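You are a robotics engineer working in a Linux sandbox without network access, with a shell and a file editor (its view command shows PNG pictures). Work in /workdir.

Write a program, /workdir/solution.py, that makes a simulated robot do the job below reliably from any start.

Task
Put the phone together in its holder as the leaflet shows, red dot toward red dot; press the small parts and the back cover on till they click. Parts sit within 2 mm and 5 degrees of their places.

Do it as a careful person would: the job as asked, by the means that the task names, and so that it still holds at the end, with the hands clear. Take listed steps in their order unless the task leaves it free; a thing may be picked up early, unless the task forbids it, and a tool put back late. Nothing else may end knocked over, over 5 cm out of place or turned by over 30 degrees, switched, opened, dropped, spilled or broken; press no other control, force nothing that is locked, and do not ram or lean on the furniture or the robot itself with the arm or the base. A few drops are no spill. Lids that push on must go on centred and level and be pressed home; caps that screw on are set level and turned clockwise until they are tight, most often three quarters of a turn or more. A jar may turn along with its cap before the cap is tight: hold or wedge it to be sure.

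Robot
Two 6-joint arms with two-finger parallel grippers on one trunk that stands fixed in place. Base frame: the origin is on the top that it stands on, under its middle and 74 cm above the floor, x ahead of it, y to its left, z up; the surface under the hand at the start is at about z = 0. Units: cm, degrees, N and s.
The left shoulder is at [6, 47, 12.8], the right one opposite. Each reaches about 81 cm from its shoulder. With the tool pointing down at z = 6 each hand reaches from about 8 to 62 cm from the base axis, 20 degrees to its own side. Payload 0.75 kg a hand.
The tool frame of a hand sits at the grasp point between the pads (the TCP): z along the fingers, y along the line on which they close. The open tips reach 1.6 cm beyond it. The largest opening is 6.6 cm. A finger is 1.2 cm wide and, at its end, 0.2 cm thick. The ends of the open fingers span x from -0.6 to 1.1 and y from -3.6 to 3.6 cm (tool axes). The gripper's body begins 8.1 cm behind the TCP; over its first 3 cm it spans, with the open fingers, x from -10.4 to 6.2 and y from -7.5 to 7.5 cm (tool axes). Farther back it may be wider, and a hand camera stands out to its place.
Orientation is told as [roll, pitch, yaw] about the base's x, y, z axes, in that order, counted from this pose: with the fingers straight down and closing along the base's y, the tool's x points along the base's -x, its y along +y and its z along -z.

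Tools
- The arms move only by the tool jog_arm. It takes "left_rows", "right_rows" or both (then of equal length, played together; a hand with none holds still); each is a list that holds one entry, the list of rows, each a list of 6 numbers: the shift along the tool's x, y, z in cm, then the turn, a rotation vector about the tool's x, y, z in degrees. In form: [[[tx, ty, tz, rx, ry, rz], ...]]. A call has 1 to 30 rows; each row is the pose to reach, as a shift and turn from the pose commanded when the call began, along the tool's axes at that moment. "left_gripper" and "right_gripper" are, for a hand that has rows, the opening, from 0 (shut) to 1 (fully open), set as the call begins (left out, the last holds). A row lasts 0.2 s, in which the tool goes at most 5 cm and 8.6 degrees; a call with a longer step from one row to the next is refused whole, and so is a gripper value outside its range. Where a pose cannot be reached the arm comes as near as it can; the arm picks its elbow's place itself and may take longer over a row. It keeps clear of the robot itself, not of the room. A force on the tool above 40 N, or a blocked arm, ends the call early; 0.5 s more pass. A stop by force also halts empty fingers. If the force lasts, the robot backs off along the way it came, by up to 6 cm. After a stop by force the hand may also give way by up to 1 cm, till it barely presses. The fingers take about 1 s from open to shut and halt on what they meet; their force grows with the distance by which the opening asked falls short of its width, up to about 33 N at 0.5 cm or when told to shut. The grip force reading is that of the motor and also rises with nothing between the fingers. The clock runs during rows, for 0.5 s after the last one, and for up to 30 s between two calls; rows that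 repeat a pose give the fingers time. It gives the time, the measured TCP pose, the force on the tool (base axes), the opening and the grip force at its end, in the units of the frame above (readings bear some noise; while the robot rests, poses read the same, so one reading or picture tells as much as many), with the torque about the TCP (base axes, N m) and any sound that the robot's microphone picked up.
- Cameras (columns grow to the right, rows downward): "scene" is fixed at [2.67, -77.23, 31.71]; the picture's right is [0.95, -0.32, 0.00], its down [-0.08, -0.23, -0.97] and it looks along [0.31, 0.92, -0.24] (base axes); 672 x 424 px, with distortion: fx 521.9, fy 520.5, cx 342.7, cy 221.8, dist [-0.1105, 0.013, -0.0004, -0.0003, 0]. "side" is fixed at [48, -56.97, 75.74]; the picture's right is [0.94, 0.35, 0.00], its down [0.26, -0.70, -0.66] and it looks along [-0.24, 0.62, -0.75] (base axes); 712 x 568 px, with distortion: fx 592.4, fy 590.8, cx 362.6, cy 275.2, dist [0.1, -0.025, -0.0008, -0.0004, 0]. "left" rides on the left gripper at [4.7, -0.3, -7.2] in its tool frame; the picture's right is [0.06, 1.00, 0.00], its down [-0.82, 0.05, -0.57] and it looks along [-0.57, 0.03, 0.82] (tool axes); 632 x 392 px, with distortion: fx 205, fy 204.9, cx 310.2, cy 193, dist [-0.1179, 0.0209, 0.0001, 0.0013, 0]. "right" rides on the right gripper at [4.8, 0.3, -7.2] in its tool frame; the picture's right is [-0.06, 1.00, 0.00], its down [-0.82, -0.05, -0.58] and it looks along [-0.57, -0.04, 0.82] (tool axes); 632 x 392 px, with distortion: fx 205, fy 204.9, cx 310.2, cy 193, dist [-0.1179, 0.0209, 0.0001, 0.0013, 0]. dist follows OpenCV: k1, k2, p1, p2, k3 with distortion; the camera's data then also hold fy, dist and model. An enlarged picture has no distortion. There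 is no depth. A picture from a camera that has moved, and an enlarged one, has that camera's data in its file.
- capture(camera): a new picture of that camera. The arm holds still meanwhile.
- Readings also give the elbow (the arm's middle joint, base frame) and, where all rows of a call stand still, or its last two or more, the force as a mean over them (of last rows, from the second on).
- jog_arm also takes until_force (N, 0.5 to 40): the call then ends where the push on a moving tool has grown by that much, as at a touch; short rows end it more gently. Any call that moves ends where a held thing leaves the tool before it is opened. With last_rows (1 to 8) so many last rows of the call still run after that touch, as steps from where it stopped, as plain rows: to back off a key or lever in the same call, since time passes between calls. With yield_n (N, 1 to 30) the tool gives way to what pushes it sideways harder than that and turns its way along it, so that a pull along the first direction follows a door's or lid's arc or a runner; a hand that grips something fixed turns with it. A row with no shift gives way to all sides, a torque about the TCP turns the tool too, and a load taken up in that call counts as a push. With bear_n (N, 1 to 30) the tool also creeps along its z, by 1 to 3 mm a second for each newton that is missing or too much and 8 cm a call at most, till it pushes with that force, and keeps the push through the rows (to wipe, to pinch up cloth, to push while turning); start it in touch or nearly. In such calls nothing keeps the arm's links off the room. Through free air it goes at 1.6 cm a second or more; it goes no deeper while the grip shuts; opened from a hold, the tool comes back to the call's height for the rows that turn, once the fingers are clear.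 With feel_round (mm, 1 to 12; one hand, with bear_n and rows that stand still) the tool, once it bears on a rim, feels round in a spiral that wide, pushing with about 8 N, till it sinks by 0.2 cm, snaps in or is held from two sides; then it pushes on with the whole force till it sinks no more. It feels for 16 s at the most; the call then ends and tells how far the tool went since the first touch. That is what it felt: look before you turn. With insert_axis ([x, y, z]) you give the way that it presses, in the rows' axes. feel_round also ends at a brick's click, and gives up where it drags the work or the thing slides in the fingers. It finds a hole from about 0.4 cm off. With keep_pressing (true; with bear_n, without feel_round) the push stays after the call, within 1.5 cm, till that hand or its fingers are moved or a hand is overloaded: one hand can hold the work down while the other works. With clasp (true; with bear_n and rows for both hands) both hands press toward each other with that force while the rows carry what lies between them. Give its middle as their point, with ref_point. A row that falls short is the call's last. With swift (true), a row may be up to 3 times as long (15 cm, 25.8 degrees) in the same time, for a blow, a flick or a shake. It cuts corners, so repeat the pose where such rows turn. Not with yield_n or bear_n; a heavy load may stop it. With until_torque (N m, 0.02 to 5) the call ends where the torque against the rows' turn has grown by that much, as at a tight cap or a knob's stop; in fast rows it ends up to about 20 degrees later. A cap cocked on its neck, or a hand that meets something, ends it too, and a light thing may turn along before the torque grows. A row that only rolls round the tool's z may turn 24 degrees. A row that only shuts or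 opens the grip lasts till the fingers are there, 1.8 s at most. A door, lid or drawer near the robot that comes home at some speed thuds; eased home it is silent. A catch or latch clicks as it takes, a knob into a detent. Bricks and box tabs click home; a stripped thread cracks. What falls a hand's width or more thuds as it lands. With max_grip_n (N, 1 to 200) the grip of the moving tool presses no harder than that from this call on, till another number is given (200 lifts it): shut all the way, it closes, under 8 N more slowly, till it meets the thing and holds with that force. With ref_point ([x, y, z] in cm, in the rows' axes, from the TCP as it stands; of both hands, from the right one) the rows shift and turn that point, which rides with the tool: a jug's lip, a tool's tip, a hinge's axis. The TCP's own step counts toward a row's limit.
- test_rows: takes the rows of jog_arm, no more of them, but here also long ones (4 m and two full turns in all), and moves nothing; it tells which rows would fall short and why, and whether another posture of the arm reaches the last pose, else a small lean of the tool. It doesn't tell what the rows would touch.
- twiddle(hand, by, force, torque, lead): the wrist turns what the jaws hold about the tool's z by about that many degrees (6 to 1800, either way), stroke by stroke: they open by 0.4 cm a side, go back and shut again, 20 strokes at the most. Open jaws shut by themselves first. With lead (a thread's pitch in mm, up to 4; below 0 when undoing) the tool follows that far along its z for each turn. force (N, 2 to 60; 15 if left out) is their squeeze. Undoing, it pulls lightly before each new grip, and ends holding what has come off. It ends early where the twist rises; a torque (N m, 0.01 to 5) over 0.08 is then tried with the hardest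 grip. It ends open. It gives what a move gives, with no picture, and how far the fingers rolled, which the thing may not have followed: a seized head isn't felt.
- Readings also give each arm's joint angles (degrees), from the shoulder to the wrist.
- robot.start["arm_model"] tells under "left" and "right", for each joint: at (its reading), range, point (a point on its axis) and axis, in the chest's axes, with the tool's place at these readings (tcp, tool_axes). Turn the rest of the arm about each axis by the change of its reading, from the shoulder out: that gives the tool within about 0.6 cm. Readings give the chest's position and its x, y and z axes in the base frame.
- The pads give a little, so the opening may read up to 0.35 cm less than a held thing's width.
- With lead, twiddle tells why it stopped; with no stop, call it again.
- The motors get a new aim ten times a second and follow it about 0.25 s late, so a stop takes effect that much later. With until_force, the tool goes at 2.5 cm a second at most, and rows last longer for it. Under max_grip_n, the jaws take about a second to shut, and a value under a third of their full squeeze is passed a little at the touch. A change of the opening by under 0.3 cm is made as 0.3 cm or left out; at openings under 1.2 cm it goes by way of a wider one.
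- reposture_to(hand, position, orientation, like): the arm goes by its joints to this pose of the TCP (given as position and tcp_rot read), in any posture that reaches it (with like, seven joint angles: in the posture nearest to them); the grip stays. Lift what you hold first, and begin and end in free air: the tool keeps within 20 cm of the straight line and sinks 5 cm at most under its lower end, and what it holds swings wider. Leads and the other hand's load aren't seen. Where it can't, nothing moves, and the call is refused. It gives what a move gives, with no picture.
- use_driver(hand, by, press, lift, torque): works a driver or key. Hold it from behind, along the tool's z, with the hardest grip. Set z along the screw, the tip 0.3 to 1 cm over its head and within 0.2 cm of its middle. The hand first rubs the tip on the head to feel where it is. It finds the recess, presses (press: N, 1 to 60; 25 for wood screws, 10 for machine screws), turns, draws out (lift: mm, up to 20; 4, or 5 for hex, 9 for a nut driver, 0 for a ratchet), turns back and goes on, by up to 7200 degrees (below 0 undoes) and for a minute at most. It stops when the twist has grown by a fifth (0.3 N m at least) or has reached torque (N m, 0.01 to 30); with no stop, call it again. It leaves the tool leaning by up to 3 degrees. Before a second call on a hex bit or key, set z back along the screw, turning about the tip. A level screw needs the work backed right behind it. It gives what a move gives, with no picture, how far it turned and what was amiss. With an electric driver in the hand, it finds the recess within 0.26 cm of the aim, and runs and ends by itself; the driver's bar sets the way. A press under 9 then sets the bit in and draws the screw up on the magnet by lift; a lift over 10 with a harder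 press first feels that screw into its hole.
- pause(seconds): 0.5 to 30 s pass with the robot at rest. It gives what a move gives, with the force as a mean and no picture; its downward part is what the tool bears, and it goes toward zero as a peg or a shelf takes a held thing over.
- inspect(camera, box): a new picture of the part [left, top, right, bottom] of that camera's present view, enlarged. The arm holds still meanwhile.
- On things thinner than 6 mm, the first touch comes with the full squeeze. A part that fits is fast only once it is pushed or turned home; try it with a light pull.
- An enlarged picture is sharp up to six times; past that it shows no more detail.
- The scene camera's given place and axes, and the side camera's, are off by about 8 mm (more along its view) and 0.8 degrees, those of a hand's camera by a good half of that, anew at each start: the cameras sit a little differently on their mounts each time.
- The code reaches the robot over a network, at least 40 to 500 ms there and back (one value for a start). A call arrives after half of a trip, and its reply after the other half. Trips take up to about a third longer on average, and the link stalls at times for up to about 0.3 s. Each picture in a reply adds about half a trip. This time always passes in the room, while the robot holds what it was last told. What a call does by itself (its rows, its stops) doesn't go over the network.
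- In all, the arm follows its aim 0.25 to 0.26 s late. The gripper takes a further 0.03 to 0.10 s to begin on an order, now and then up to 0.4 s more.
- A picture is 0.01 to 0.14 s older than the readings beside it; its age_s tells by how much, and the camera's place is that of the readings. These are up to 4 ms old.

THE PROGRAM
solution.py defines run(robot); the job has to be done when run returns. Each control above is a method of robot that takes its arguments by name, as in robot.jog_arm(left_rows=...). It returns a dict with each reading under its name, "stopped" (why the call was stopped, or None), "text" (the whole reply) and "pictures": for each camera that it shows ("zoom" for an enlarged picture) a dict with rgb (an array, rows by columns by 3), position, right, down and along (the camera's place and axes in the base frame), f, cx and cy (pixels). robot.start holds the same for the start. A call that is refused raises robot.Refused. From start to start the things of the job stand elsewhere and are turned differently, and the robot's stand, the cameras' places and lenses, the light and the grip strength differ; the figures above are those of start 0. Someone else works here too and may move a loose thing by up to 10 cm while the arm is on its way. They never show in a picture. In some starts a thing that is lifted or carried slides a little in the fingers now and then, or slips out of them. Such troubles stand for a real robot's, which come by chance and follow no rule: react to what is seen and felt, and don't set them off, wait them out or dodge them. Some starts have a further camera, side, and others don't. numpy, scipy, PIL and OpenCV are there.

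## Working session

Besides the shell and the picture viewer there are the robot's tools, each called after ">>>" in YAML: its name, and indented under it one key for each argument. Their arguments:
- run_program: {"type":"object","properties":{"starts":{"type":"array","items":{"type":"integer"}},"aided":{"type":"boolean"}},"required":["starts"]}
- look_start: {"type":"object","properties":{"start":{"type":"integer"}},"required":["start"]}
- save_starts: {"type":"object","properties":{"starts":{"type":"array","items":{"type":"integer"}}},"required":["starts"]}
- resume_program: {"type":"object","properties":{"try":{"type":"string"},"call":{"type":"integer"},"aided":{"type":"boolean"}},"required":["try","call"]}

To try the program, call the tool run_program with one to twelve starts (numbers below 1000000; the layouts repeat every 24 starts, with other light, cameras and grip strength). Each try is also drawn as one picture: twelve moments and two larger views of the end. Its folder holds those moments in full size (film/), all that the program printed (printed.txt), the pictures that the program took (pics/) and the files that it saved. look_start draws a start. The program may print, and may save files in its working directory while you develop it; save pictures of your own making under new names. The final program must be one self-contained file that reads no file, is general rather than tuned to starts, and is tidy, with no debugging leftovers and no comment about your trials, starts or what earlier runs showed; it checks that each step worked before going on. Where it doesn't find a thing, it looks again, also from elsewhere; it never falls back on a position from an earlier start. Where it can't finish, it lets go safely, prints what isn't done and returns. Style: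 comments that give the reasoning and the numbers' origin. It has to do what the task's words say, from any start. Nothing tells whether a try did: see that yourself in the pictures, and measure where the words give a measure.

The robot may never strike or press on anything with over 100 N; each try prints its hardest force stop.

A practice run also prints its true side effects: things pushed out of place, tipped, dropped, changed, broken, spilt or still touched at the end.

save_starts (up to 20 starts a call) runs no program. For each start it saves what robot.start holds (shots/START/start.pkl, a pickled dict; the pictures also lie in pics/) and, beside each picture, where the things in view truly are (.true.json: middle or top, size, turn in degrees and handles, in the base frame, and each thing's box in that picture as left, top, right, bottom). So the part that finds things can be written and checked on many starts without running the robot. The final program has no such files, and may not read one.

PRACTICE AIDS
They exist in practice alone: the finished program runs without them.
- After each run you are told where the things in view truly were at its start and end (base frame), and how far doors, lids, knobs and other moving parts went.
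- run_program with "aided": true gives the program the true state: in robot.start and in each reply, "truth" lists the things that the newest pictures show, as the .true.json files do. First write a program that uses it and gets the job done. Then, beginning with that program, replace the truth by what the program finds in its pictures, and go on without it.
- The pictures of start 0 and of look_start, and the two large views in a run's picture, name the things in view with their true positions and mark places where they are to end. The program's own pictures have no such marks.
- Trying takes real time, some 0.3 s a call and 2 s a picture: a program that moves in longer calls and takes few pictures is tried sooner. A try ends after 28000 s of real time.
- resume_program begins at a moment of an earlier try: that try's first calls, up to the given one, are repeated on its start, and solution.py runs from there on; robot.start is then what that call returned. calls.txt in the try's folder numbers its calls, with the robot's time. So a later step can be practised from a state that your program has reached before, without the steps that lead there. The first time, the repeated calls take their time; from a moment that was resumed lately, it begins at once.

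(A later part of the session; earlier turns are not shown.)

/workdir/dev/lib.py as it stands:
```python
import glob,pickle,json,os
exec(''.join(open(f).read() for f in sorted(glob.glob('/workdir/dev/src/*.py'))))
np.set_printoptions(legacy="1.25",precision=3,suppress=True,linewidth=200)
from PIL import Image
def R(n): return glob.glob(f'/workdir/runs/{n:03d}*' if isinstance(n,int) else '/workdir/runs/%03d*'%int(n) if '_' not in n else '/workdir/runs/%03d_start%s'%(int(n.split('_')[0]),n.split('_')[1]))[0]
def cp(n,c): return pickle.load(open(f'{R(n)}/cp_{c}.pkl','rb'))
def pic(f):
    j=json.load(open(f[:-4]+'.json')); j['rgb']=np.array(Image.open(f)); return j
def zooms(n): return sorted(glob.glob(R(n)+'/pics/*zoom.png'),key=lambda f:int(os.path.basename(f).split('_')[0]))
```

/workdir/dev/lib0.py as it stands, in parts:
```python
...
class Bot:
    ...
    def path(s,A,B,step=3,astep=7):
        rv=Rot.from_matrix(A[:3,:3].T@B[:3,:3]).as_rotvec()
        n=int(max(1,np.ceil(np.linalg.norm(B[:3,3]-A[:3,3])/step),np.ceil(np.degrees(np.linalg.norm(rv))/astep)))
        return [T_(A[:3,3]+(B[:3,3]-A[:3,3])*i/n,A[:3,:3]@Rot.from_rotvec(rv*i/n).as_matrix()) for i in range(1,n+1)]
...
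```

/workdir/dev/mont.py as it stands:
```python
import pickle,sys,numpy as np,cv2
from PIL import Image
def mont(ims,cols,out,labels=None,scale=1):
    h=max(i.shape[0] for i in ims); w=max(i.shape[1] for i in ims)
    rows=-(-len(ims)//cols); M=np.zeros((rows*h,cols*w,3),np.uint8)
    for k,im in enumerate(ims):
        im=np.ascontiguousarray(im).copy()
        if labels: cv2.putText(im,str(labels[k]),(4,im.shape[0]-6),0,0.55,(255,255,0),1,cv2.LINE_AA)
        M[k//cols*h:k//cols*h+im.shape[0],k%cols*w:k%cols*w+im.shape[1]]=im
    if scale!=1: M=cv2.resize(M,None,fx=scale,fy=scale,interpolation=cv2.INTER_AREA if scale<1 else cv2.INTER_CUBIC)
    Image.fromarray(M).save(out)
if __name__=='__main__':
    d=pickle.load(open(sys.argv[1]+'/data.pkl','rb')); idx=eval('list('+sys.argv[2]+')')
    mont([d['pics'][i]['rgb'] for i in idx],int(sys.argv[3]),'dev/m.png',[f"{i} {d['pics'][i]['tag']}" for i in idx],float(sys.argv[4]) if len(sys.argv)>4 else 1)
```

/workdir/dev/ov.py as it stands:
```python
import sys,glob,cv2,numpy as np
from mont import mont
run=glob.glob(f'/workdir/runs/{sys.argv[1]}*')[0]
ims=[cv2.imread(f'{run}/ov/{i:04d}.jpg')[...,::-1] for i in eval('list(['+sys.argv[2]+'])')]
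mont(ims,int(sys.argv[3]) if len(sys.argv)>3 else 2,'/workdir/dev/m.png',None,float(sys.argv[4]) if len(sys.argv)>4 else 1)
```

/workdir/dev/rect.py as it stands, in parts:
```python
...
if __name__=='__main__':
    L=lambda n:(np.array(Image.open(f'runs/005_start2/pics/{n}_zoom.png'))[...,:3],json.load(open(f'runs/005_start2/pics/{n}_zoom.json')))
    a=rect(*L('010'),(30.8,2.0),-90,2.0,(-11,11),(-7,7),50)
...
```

View /workdir/dev/m.png

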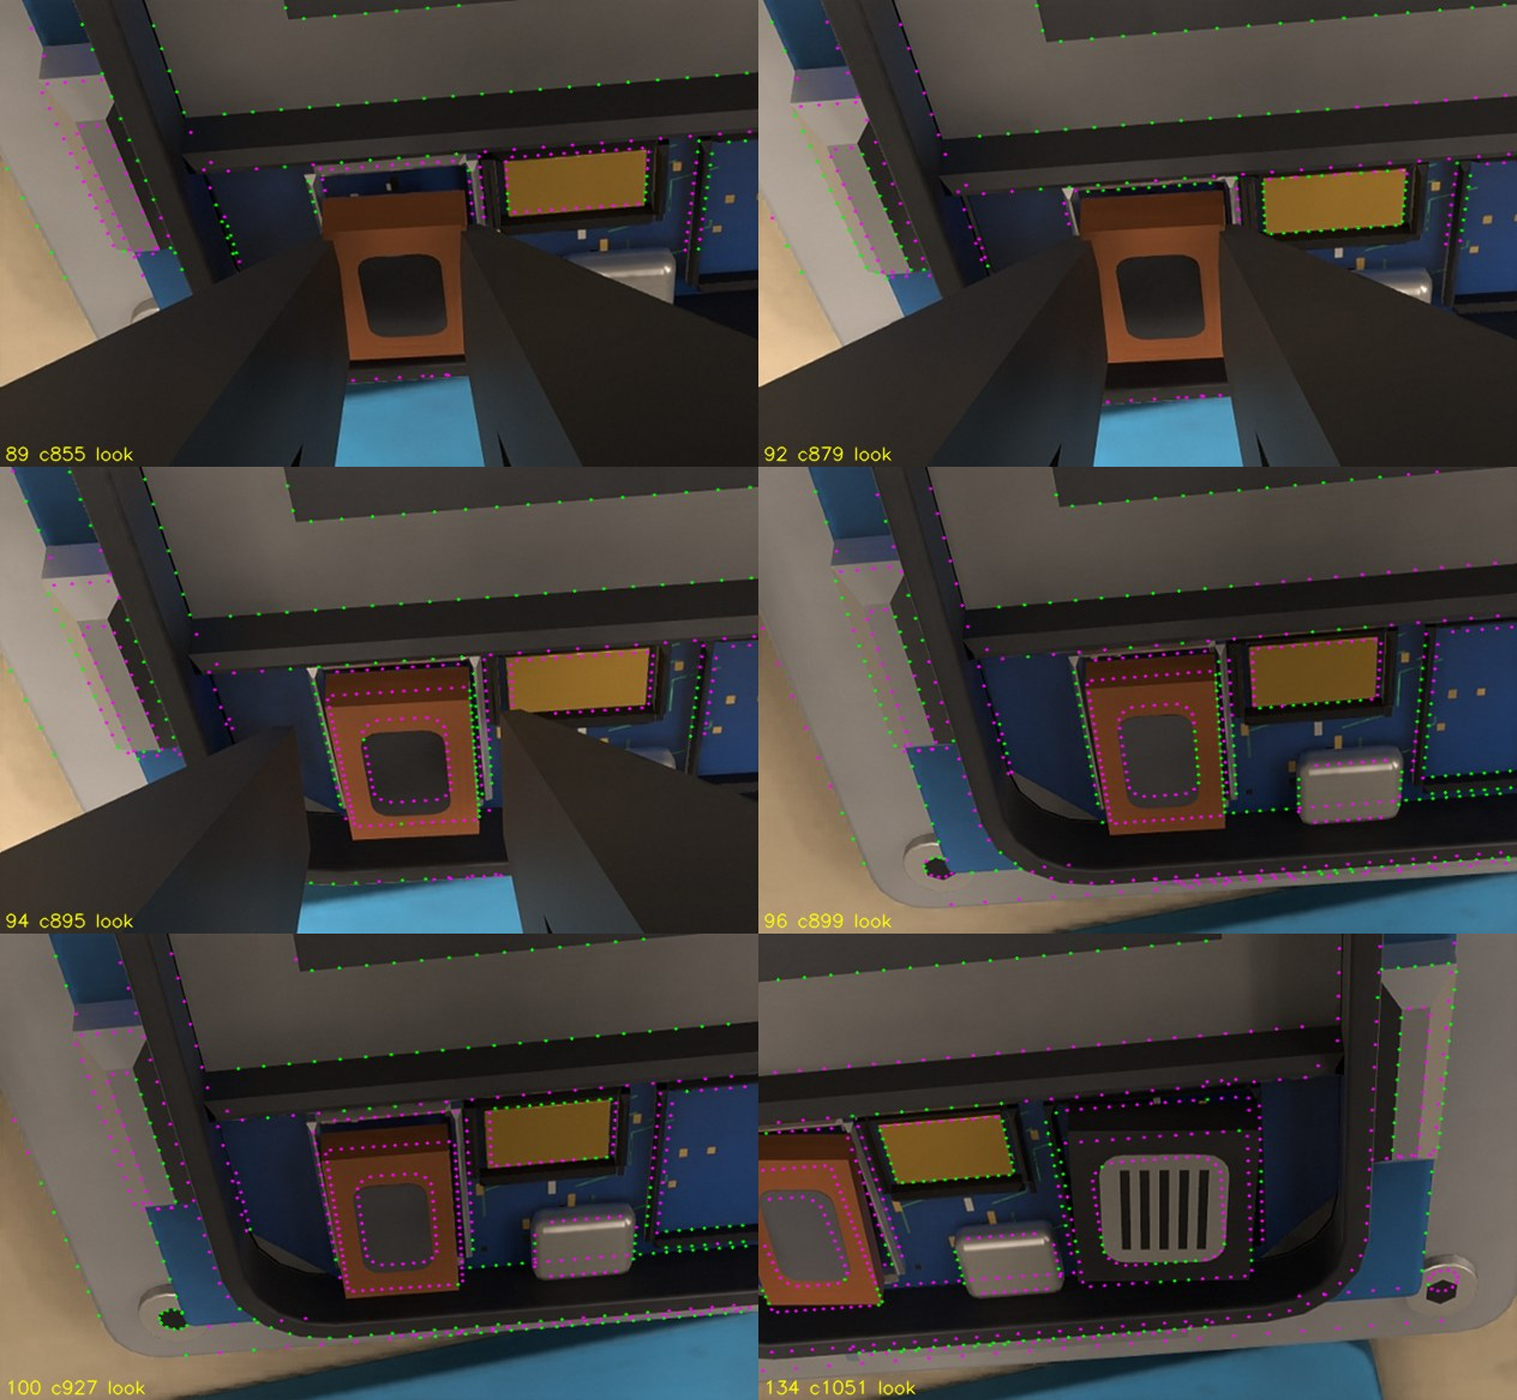

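```bash
cd /workdir/dev; cat > z.py <<'E'
import sys
from lib import *
from mont import mont
# z.py run "calls" cols scale : raw zoom pictures by index
fs=zooms(sys.argv[1])
if len(sys.argv)==2: print([os.path.basename(f) for f in fs]); sys.exit()
ims=[np.array(Image.open(fs[i])) for i in eval('list(['+sys.argv[2]+'])')]
mont(ims,int(sys.argv[3]),'/workdir/dev/m.png',None,float(sys.argv[4]))
E
python3 z.py 051 | tr -d "'," | sed 's/_zoom.png//g' | cut -c1-900; awk '/checkpoint 506/,/checkpoint 801/' ../runs/051_start0/log.txt | grep -E "checkpoint|measure .* in (main|charg)|trace" | cut -c1-420 | tail -22
```

```text
[558 562 564 565 570 571 576 577 591 592 594 598 600 601 605 606 646 647 673 674 690 691 694 695 697 726 727 733 735 736 740 741 745 746 755 756 758 762 764 765 768 769 793 794 829 830 832 833 836 837 839 861 862 866 868 869 872 873 875 876 881 882 884 888 890 891 894 895 916 917 941 942 957 958 961 962 964 990 991 995 997 998 1001 1002 1008 1009 1017 1018 1020 1024 1026 1027 1031 1033 1046 1047 1073 1074 1076 1077 1080 1081 1084 1116 1117]
[617 861s]         trace i(0 2 31) p(2 0 30) r(3 0 30) r(7 -6 28) r(-1 5 28) r(3 -4 26) r(0 3 24) p(2 1 24) r(7 -6 23) r(2 2 18) p(3 2 16) r(6 -6 15) r(3 1 11) r(5 -5 14) r(6 -5 14) r(6 -6 14) r(6 -6 13) r(7 -6 13) r(3 0 14) p(6 -2 14) r(7 -4 14) r(4 2 11) r(9 -7 11) r(0 5 12) r(6 -6 13) r(7 -7 12)
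[632 874s]         trace i(6 -2 12) r(6 -1 13) r(4 9 12) r(6 7 13) r(4 10 13) r(4 0 14) r(1 5 14) r(3 2 14) r(3 8 13) r(8 1 13) r(8 2 13) r(9 0 13) r(8 2 13) r(9 0 12)
[639 880s]   measure small camera in main board 29 share 0.98 move [ 0.02  0.    0.29  2.48 -0.91  0.3 ] local [ 0.94  1.85  0.35  2.48 -0.91  0.3 ]
[639 880s] == checkpoint 639 press small camera
[643 888s]         trace j(-17 11 60) r(-1 9 7)
[662 945s]         trace r(-1 9 42) p(3 4 48) r(-3 -4 48) p(-6 2 37) p(-7 1 34) p(-8 2 32) p(-8 1 29) p(-9 1 27) p(-10 1 25) r(-3 6 24) p(-3 7 23) r(8 -10 23) r(0 -3 20) p(-5 2 19) p(-6 2 17) p(-7 3 15) p(-7 5 12) p(-7 5 10) p(-9 5 8) r(1 1 7)
[670 954s]   measure small camera in main board 33 share 0.95 move [-0.06 -0.   -0.2  -1.94  1.76 -0.3 ] local [0.88 1.86 0.15 0.55 0.85 0.02]
[670 954s] == checkpoint 670 pick shield
[681 969s]         trace i(0 -1 128) r(14 4 11) r(12 8 -1) r(0 7 -3)
[686 973s]         trace i(-1 8 46) r(6 11 28) r(6 9 2) r(-3 2 -1)
[695 990s]         trace i(-4 3 20) p(-2 -1 20) r(-8 -4 9) p(-4 -3 9) r(5 3 7) p(5 1 6) r(3 0 4) p(3 0 3)
[700 995s] == checkpoint 700 place shield
[709 1006s]         trace j(-12 -18 31) r(-5 2 13)
[732 1074s]         trace i(-6 5 53) p(-3 8 51) p(-1 9 49) p(3 11 45) r(3 11 44) r(-3 -4 46) p(0 -2 47) r(1 6 43) p(3 4 40) p(4 1 35) p(4 0 28) p(4 0 24) p(3 0 22) p(4 -1 19) p(5 -2 17) p(7 -2 14) p(8 -3 12) p(8 -3 10) p(9 -4 9) r(8 -1 10) p(5 0 8) p(3 0 5)
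[768 1110s]         trace i(3 -2 31) r(1 3 29) r(-4 -9 27) r(1 8 23) r(-3 -1 22) r(-2 2 21) r(-2 2 20) r(1 10 17) r(0 10 16) r(-2 7 8) r(-7 -3 7) r(-9 -3 -2) r(1 4 -2) r(0 4 -4) r(-6 -10 -2) r(-2 2 -1) r(-2 2 0) r(-3 0 -4) p(-3 -8 -3) r(-5 -2 5) r(2 1 5) p(2 1 1) r(-2 -2 14) r(-2 5 12) r(-4 1 12) r(-5 1 11) r(-5 1 10) r(-3 6 9) r(-3 6 8) r(4 1 8) r(1 -10 5) r(4 7 4) r(2 -7 3) r(-2 -9 -1) r(-1 1 -2)
[770 1110s]         trace i(0 0 -2)
[777 1117s]   measure shield in main board 63 share 0.91 move [ 0.09 -0.01  0.21  0.78 -0.01 -0.15] local [-0.26 -1.61  0.44  0.78 -0.01 -0.15]
[777 1117s] == checkpoint 777 press shield
[783 1127s]         trace j(-5 -15 54) r(3 2 -14) r(7 -5 -13) r(0 -5 -11)
[792 1157s]         trace r(0 -5 23) p(-3 -6 28) r(-3 0 28) p(-4 0 23) p(-3 -3 20) p(-4 -4 16) p(-4 -3 12) p(-5 -3 10) p(-5 -4 8) p(-4 -3 6)
[801 1167s]   measure shield in main board 67 share 0.97 move [-0.08 -0.02 -0.06 -0.6  -0.12 -0.43] local [-0.34 -1.63  0.39  0.18 -0.13 -0.57]
[801 1167s] == checkpoint 801 pick vibration motor
```

```bash
cd /workdir/dev; grep -E "measure .* in (main|charg|frame|holder)" ../runs/050_start0/log.txt | cut -c1-200; python3 z.py 051 "18,19,44,45,68,69" 2 1.2
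```

```text
[149 194s]   measure frame in holder 23 share 0.97 move [-0.   -0.    0.02  0.07  0.03 -0.01] local [-0.   -0.    2.02  0.07  0.03 -0.01]
[266 328s]   measure main board in frame 53 share 0.75 move [-0.02 -0.01  0.06 -0.69  0.15 -0.14] local [ 4.58 -0.01  0.26 -0.69  0.15 -0.14]
[349 448s]   measure charging board in frame 83 share 0.75 move [-0.01 -0.03  0.06  0.12 -0.19 -0.62] local [-5.71 -0.03  0.26  0.12 -0.19 -0.62]
[454 610s]   measure large camera in main board 116 share 0.97 move [ 0.03  0.    0.17  0.96  0.03 -0.37] local [-0.96  1.85  0.23  0.96  0.03 -0.37]
[506 712s]   measure large camera in main board 120 share 0.99 move [-0.03 -0.02 -0.07 -0.66 -0.4  -1.84] local [-0.99  1.83  0.16  0.3  -0.35 -2.21]
```

View /workdir/dev/m.png

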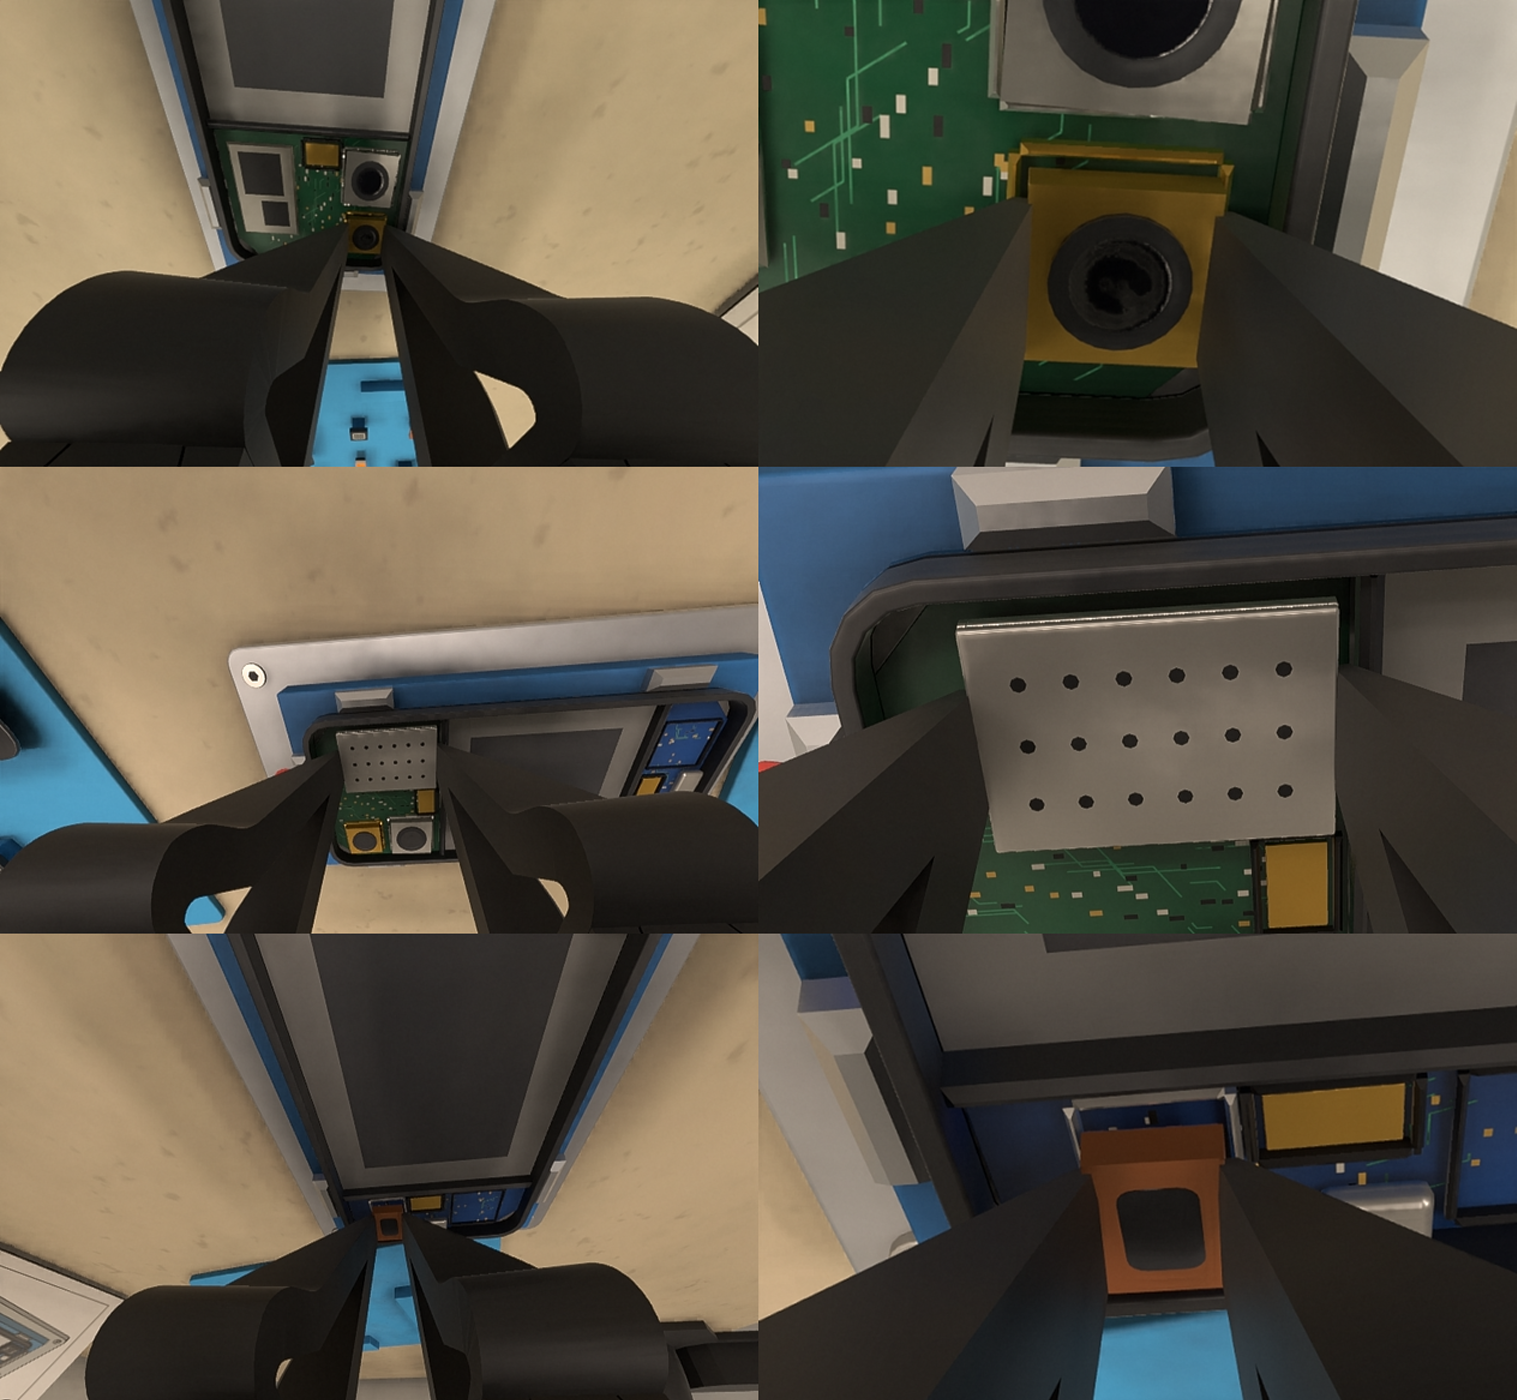

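```bash
cd /workdir/dev; cat cal_m.py | cut -c1-220; python3 - <<'E'
import pickle
s=pickle.load(open('/workdir/shots/0/start.pkl','rb'))
print(s['arm_model']['right']['range'])
E
```

```text
import pickle,time,json,sys,os
for f in('src/a_geom.py','src/b_edges.py'): exec(open(f).read())
from mont import mont
np.set_printoptions(precision=3,suppress=True,linewidth=200)
P={}; FIX=set()
def model(V):
    def p(n,v):
        if n not in P: P[n]=v
        return V.get(n,P[n])
    M={}; R=lambda x,y,l,w,r,z,c,s=.1,k=True:(x,y,l,w,r,z,c,s,k); C=lambda x,y,d,z,c,s=.1:(x,y,d,d,d/2,z,c,s,True)
    two=(1,-1); hz=p('h.z',2.); hb=p('h.base',.6); ht=p('h.top',2.35)
    M['holder']=[R(0,0,p('h.l',15.4),p('h.w',7.8),.1,(hb,hz),BLUE,.25,False),C(p('h.dx',8.6),0,p('h.dd',1.3),hb,RED,.15),
      R(0,0,p('h.bl',19),p('h.bw',10.3),.6,(0,p('h.bz',.55)),BLUE,.4,False),
      *[C(a*p('h.sx',8.7),b*p('h.sy',4.3),p('h.sd',.33),p('h.sz',.63),DARK,.12) for a in two for b in two],
      *[R(a*p('h.px',4.83),b*p('h.py',3.55),p('h.pl',1.8),p('h.pw',.6),0,(p('h.sf',2.2),p('h.pz',2.1)),ANY,.15,False) for a in two for b in two],
      *[R(a*p('h.ex',7.35),0,p('h.pw',.6),p('h.el',3.6),0,(p('h.sf',2.2),p('h.pz',2.1)),ANY,.15,False) for a in two],
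      *[R(a*p('h.px',4.83),b*p('h.py',3.55),p('h.ptl',1.4),p('h.ptw',.2),0,ht,LIGHT,.15,False) for a in two for b in two],
      *[R(a*p('h.ex',7.35),0,p('h.ptw',.2),p('h.etl',3.2),0,ht,LIGHT,.15,False) for a in two]]
    M['lboard']=[R(0,0,21,20,p('b.r',.8),(p('b.f',0.),p('b.z',.4)),BLUE,.4)]; M['rboard']=[R(0,0,27,20,p('b.r',.8),(p('b.f',0.),p('b.z',.4)),BLUE,.4)]
    fz=p('f.z',.85); ff=p('f.floor',.2)
    M['frame']=[R(0,0,p('f.l',14),p('f.w',6.4),p('f.r',.9),(p('f.f',0.),fz),ANY,.2),R(p('f.px',-1),0,p('f.pl',5),p('f.pw',4.2),0,ff,DARK,.2),C(p('f.dx',4.7),0,p('f.dd',1.3),ff,RED,.15),
      R(0,0,p('f.il',13.6),p('f.iw',6),p('f.ir',.7),(fz,ff),LIGHT,.2),*[R(p(f'f.r{i}',x),0,p('f.rw',.2),5.6,0,(ff,p('f.rz',.4)),DARK,.2,False) for i,x in enumerate((-4.5,2.35))]]
    def socket(k,x,y,l,w,z0,c): 
        x,y,l,w=p(k+'x',x),p(k+'y',y),p(k+'l',l),p(k+'w',w); t=p('s.t',.1); h=p(k+'h',.1)
        return [R(x,y,l+2*t,w+2*t,.12,(z0,z0+h),c,.12,False),R(x,y,l,w,.05,(z0+p(k+'hi',.05),z0),-c,.12,False)]
    mz=p('m.z',.1); mb=p('m.bz',.25)
    M['main']=[R(0,0,p('m.l',4.3),p('m.w',5.9),.7,(p('m.f',0.),mz),ANY,.15,False),R(p('m.c1x',-1.03),p('m.c1y',-1.6),p('m.c1l',1.3),p('m.c1w',1.3),0,mb,DARK),R(p('m.c2x',.29),p('m.c2y',-1.3),p('m.c2l',.9),p('m.c2w',.9),0
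      R(p('m.gx',-1.66),p('m.gy',.32),p('g.l',.6),p('g.w',1.),0,p('m.gz',.15),WARM),R(p('m.bx',-.38),p('m.by',-1.59),p('m.bl',3.),p('m.bw',2.),0,(mz,p('m.bz2',.15)),RED,.15),
      *socket('m.L',-1.04,1.91,1.66,1.66,mz,RED),*socket('m.S',.88,1.91,1.36,1.36,mz,RED)]
    cz=p('c.z',.1)
    M['charge']=[R(0,0,p('c.l',2.1),p('c.w',5.9),.65,(p('c.f',0.),cz),ANY,.12,False),R(p('c.gx',.52),p('c.gy',.31),p('g.l',.6),p('g.w',1.),0,p('c.gz',.15),WARM),R(p('c.ux',-.69),p('c.uy',.08),p('c.ul',.64),p('c.uw',.84),
      *socket('c.M',.05,1.65,1.66,1.06,cz,WARM),*socket('c.S',.03,-1.43,1.66,1.56,cz,DARK)]
    for n,k,a,b,h in(('lcam','L',1.6,1.6,.3),('scam','S',1.3,1.3,.3),('motor','M',1.6,1.,.3),('speaker','K',1.6,1.5,.35),('battery','B',6.5,5.9,.4),('shield','D',3.2,2.2,.12)):
        a,b,h=p(k+'.l',a),p(k+'.w',b),p(k+'.z',h); s=.2 if k=='B' else .1
        M[n]=[R(0,0,a,b,0,h,ANY,s),R(0,0,a,b,0,(p(k+'.f',-.1 if k=='D' else 0.),h),ANY,s)]
    M['lcam']+=[C(0,0,p('L.d',1.25),(P['L.z'] if 'L.z' not in V else V['L.z'],p('L.t',.36)),DARK)]; M['scam']+=[C(0,0,p('S.d',1.),(p('S.z',.3),p('S.t',.36)),DARK)]
    M['motor']+=[R(0,0,p('M.ml',1.),p('M.mw',.6),p('M.mr',.2),p('M.z',.3),-RED)]; M['speaker']+=[R(0,0,p('K.ml',1.1),p('K.mw',1.05),p('K.mr',.2),p('K.z',.35),LIGHT)]
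    M['shield']+=[C(i*p('D.hx',.46),j*p('D.hy',.6),p('D.hd',.14),p('D.z',.12),DARK,.12) for i in(-2.5,-1.5,-.5,.5,1.5,2.5) for j in(-1,0,1)]
    M['battery']+=[R(p('B.l',6.5)/2-p('B.b',.6)/2,0,p('B.b',.6),p('B.w',5.9),0,p('B.z',.4),WARM,.2),R(p('B.gx',1.65),p('B.gy',2.3),p('B.gl',1.5),p('B.gw',1.2),p('B.gr',.45),p('B.z',.4),GREEN)]
    M['strip']=[R(0,0,p('T.ol',7.5),p('T.w',1.),0,p('T.z',.08),WARM,.15),*[R(a*(p('T.ol',7.5)+p('T.l',8.7))/4,0,(p('T.l',8.7)-p('T.ol',7.5))/2,p('T.w',1.),0,p('T.ez',.08),ANY) for a in two]]
    M['cover']=[R(0,0,p('V.l',14),p('V.w',6.4),p('V.r',.9),(p('V.f',0.),p('V.z',.1)),WARM,.2),C(p('V.x1',3.62),p('V.y',1.88),p('V.d1',1.64),p('V.lz',.2),LIGHT),C(p('V.x1',3.62),p('V.y',1.88),p('V.e1',1.1),p('V.lz',.2),DA
       C(p('V.x2',5.53),p('V.y',1.88),p('V.d2',1.36),p('V.lz',.2),LIGHT),C(p('V.x2',5.53),p('V.y',1.88),p('V.e2',.9),p('V.lz',.2),DARK)]
    W={'lboard':pose(32.4,30.8,0,-76.7),'rboard':pose(p('W.rx',30.2),p('W.ry',-21.2),0,p('W.ra',-85.1)),'holder':pose(p('W.hx',28.5),p('W.hy',9.),0,p('W.ha',-91.1))}
    for n,(b,x,y) in SLOT.items(): W[n]=W[b]@pose(p(f'W.{n}.x',x),p(f'W.{n}.y',y),1.4,p(f'W.{n}.a',0.))
    return M,W
exec(open('cal_tab.py').read())
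P.update(json.load(open('params.json')) if os.path.exists('params.json') else {}); M,W=model({})
FIX={'W.rx','W.ry','W.ra','L.f','M.f'}
def boxes():
    g=P.get; return {'holder':[(0,0,g('h.l')-.03,g('h.w')-.03,g('h.base'),g('h.z')-.02)]+[(a*g('h.px'),b*g('h.py'),1.5,.3,g('h.z'),g('h.top')-.1) for a in(1,-1) for b in(1,-1)]+[(a*g('h.ex'),0,.3,3.3,g('h.z'),g('h.top')-
 'frame':[(0,a*3.08,12.4,.16,0,g('f.z')-.02) for a in(1,-1)]+[(a*6.89,0,.16,4.8,0,g('f.z')-.02) for a in(1,-1)],'battery':[(0,0,6.4,5.8,0,g('B.z')-.03)],'cover':[(0,0,13.4,5.8,0,g('V.z')-.03)]}
def points(o,o0):
    x,y,l,w,r,z,c,s,k=o; l0,w0,r0=o0[2:5]; a,b=l/2-r,w/2-r; a0,b0=l0/2-r0,w0/2-r0; S=[];N=[]
    for q,(cx,cy,run,run0) in enumerate([(a,b,b,b0),(-a,b,a,a0),(-a,-b,b,b0),(a,-b,a,a0)]):
        n=np.array([np.cos(q*np.pi/2),np.sin(q*np.pi/2)]); t=spread_over(2*run0,s)[:,None]
        S.append([cx,cy]+r*n+2*run*t*np.array([n[1],-n[0]])); N.append(np.tile(n,(len(t),1)))
        t=(q+spread_over(r0*np.pi/2 if k else 0,s))*np.pi/2; n=np.c_[np.cos(t),np.sin(t)]; S.append([cx,cy]+r*n); N.append(n)
    S=np.vstack(S)+[x,y]; z=np.resize(z,2)
    return np.c_[S,np.full(len(S),z[0]),S,np.full(len(S),z[1]),np.vstack(N),np.zeros(len(S)),np.tile(c,(len(S),1))]
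def cloud(V,M0):
    M,W=model(V); out=[];own=[]
    for n in M:
        for j,(o,o0) in enumerate(zip(M[n],M0[n])):
            A=points(o,o0); A[:,:3]=apply(W[n],A[:,:3]); A[:,3:6]=apply(W[n],A[:,3:6]); A[:,6:9]=A[:,6:9]@W[n][:3,:3].T; out.append(A); own+=[(n,j)]*len(A)
    return np.vstack(out),own
D=pickle.load(open('../runs/026_start0/data.pkl','rb')); D=[d for d in D if d['q']>.5]
for d in D:
    d['vs']=[]
    for u in d['views']:
        v=View.__new__(View); v.__dict__.update(u); v.rgb=v.rgb.astype('f4'); v.size=np.array(v.rgb.shape[1::-1]); d['vs'].append(v)
if os.path.exists('poses.pkl'):
    for d,ps in zip(D,pickle.load(open('poses.pkl','rb'))):
        for v,T in zip(d['vs'],ps): v.pose=T
SITE=lambda n:SLOT[n][0] if n in SLOT else n
if __name__=='__main__':
  P0=dict(P)
  for reach in eval(sys.argv[1]):
    M,W=model({}); A,own=cloud({},M); names=[k for k in P if k not in FIX]; site=np.array([SITE(o[0]) for o in own]); thing=np.array([o[0] for o in own])
    dA=np.stack([(cloud({k:P[k]+1e-3},M)[0][:,:6]-A[:,:6])/1e-3 for k in names],-1).astype('f4')
    n=len(names); H=np.zeros((n+6*len(D),)*2); g=np.zeros(len(H)); stats=np.zeros((len(A),3)); SH={t:Shape([Outline(0,0,1,1,0,0,ANY)],b) for t,b in boxes().items()}
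    for i,d in enumerate(D):
        piv=d['vs'][0].pose
        for v in d['vs']:
            eye=v.pose[:3,3]; face=((eye-A[:,3:6])*A[:,6:9]).sum(1)>0; X=np.where(face[:,None],A[:,:3],A[:,3:6])
            k=v.free(v.project(X))&(v.local(X)[:,2]>3)&((site==d['site'])|((site!='rboard')&(d['site']!='rboard')&(v.f<200)))
            for t,sh in SH.items(): k[k]=~sh.hides(apply(inv(W[t]),eye),apply(inv(W[t]),X[k]),0)
            L=v.local(X); scale=v.f/L[:,2]
            k&=(scale>25)|np.array([o[1]==0 and o[0] in('lboard','rboard','holder','frame','cover','battery') for o in own])
            X=X[k];L=L[k]; px,nn=v.across(X,np.cross([0,0,1.],A[k,6:9])); off,st=v.steps(px,nn,A[k,9:],reach if v.f>200 else min(reach,4))
            pull=(np.c_[nn,-(nn*L[:,:2]).sum(1)/L[:,2]]*v.f/L[:,2:])@v.pose[:3,:3].T
            J=np.c_[np.einsum('nc,ncp->np',pull,np.where(face[k,None,None],dA[k,:3],dA[k,3:])),pull,np.radians(np.cross(X-piv[:3,3],pull))]
            w=np.clip((st-GRAIN)/(3*GRAIN),0,1)/(1+(off/max(.5,reach/4))**2)**2
            ix=np.r_[:n,n+6*i:n+6*i+6]; H[np.ix_(ix,ix)]+=J.T@(w[:,None]*J); g[ix]+=J.T@(w*off)
            stats[k]+=np.c_[np.ones(len(off)),(abs(off)<1)&(st>GRAIN),w]
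    pri=np.r_[[1/(3 if k.startswith('W.h') else .3)**2 for k in names],np.tile([1,1,1,1,1,1],len(D))]
    H+=np.diag(pri); g[:n]-=pri[:n]*np.array([P[k]-P0[k] for k in names]); x=np.linalg.solve(H,g); sd=np.sqrt(np.diag(inv(H)))
    for k,dx in zip(names,x): P[k]+=dx
    for i,d in enumerate(D):
        c=pose(*d['vs'][0].pose[:3,3]); m=c@twist(x[n+6*i:n+6*i+6])@inv(c)
        for v in d['vs']: v.pose=inv(m)@v.pose
    print(reach,'share',stats[:,1].sum()/stats[:,0].sum(),'max step',abs(x[:n]).max())
  json.dump(P,open('params.json','w')); pickle.dump([[v.pose for v in d['vs']] for d in D],open('poses.pkl','wb'))
  last='';line=''
  for k,s in zip(names,sd):
    if k.split('.')[0]!=last: print(line); last=k.split('.')[0]; line=last+': '
    line+=f"{k[len(last)+1:]}={P[k]:.3f}{'?' if s>.01 else ''} "
  print(line)
  for t in M: print(t,[int(100*stats[m,1].sum()/max(1,stats[m,0].sum())) for j in range(len(M[t])) for m in [np.array([o==(t,j) for o in own])]])
[[-175.0, 175.0], [-104.0, 70.0], [0.0, 0.0], [2.0, 178.0], [-175.0, 175.0], [-105.0, 126.0], [-175.0, 175.0]]
```

```bash
cd /workdir/dev; awk '/checkpoint 506/,/checkpoint 801/' ../runs/051_start0/log.txt | grep -E "checkpoint|measure .* in hand|look .* holder" | sed -e 's/move .*local/local/' -e 's/ n [0-9]* / /' | cut -c1-150; python3 ov.py 051 "24,26,58,60,62,66" 2 1.2
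```

```text
[506 713s] == checkpoint 506 pick small camera
[541 760s]   measure small camera in hand 11 share 0.95 local [ 0.02 -0.    0.13  1.14  0.62 -0.28]
[541 760s] == checkpoint 541 place small camera
[548 767s]   measure small camera in hand 13 share 0.89 local [ 0.03 -0.    0.13  1.13  0.49 -0.47]
[548 767s]   look left holder [14, 15] share 0.82 shift [ 0.23  0.05 -0.6 ] turn [ 2.77 -3.13 -2.34] tips z 4.36
[553 771s]   measure small camera in hand 16 share 0.88 local [ 0.03  0.    0.13  1.06  0.53 -0.47]
[553 771s]   look left holder [17, 18] share 0.81 shift [ 0.21  0.04 -0.55] turn [ 2.69 -3.41 -2.5 ] tips z 3.12
[592 826s]   measure small camera in hand 19 share 0.99 local [ 0.03  0.    0.12  0.98  0.51 -0.45]
[592 826s]   look left holder [20, 21] share 0.76 shift [ 0.19  0.04 -0.52] turn [ 2.52 -3.85 -2.72] tips z 2.84
[619 861s]   measure small camera in hand 22 share 0.97 local [ 0.03 -0.    0.12  0.86  0.53 -0.31]
[619 861s]   look left holder [23, 24] share 0.73 shift [ 0.18  0.1  -0.52] turn [ 2.55 -4.18 -2.52] tips z 2.65
[635 875s]   look left holder [25, 26] share 0.60 shift [ 0.15  0.15 -0.53] turn [ 2.49 -4.56 -2.48] tips z 2.65
[639 880s]   look left holder [27, 28] share 0.62 shift [ 0.09  0.17 -0.41] turn [ 1.81 -5.55 -2.11] tips z 4.60
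[639 880s] == checkpoint 639 press small camera
[641 882s]   look left holder [30] share 0.78 shift [ 0.07  0.16 -0.41] turn [ 2.1  -6.04 -2.17] tips z 4.04
[670 954s]   look left holder [31, 32] share 0.73 shift [ 0.22  0.05 -0.57] turn [ 2.77 -3.83 -2.25] tips z 4.62
[670 954s] == checkpoint 670 pick shield
[700 995s]   measure shield in hand 45 share 0.85 local [ 0.    0.03 -0.19  1.14 -0.99 90.33]
[700 995s] == checkpoint 700 place shield
[707 1003s]   measure shield in hand 47 share 0.89 local [ 0.    0.04 -0.21  0.47 -0.32 90.34]
[707 1003s]   look right holder [48, 49] share 0.62 shift [-0.1   0.17 -0.15] turn [ 0.16 -1.78  3.34] tips z 4.10
[711 1006s]   measure shield in hand 50 share 0.95 local [ 0.    0.06 -0.24 -0.22 -0.18 90.19]
[711 1006s]   look right holder [51, 52] share 0.62 shift [-0.09  0.2  -0.13] turn [ 0.04 -1.79  3.25] tips z 3.28
[734 1074s]   measure shield in hand 53 share 0.93 local [ 0.    0.06 -0.25 -0.25 -0.28 90.14]
[734 1074s]   look right holder [54, 55] share 0.65 shift [-0.08  0.18 -0.13] turn [ 0.   -1.43  3.5 ] tips z 2.81
[770 1110s]   measure shield in hand 56 share 0.93 local [ 0.    0.06 -0.25 -0.48 -0.26 90.09]
[770 1110s]   look right holder [57, 58] share 0.68 shift [-0.06  0.17 -0.13] turn [ 0.11 -1.32  3.68] tips z 2.46
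[773 1112s]   look right holder [59, 60] share 0.56 shift [-0.07  0.15 -0.13] turn [ 0.14 -1.49  3.69] tips z 2.41
[777 1117s]   look right holder [61, 62] share 0.64 shift [-0.07  0.23 -0.05] turn [-0.26 -1.01  3.46] tips z 4.22
[777 1117s] == checkpoint 777 press shield
[779 1119s]   look right holder [64] share 0.77 shift [-0.08  0.26 -0.03] turn [-0.48 -0.67  3.49] tips z 3.76
[801 1167s]   look right holder [65, 66] share 0.69 shift [-0.06  0.25 -0.02] turn [-0.52 -0.73  3.36] tips z 4.88
[801 1167s] == checkpoint 801 pick vibration motor
```

View /workdir/dev/m.png

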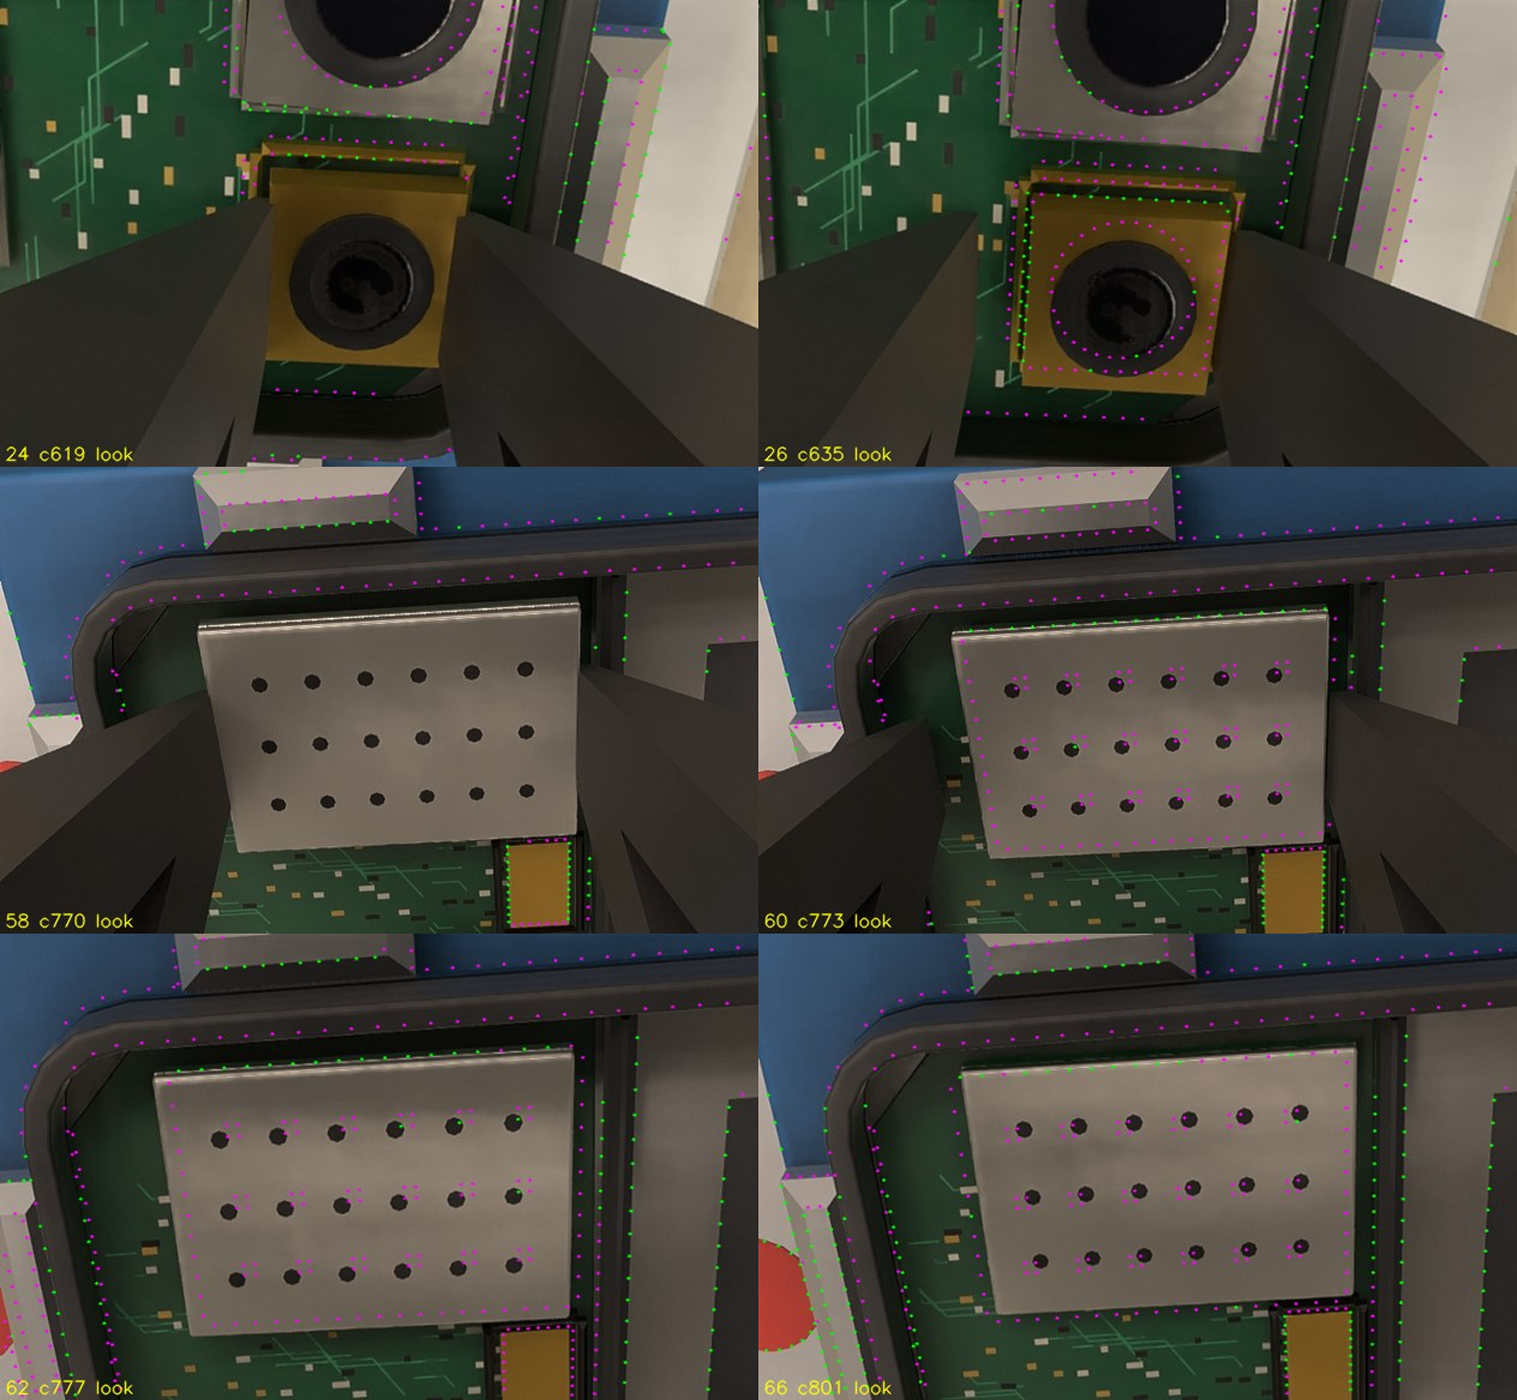

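```bash
cd /workdir/dev; python3 ov.py 051 "17,23,27,30,31,57" 2 1.2
```

```text
(no output)
```

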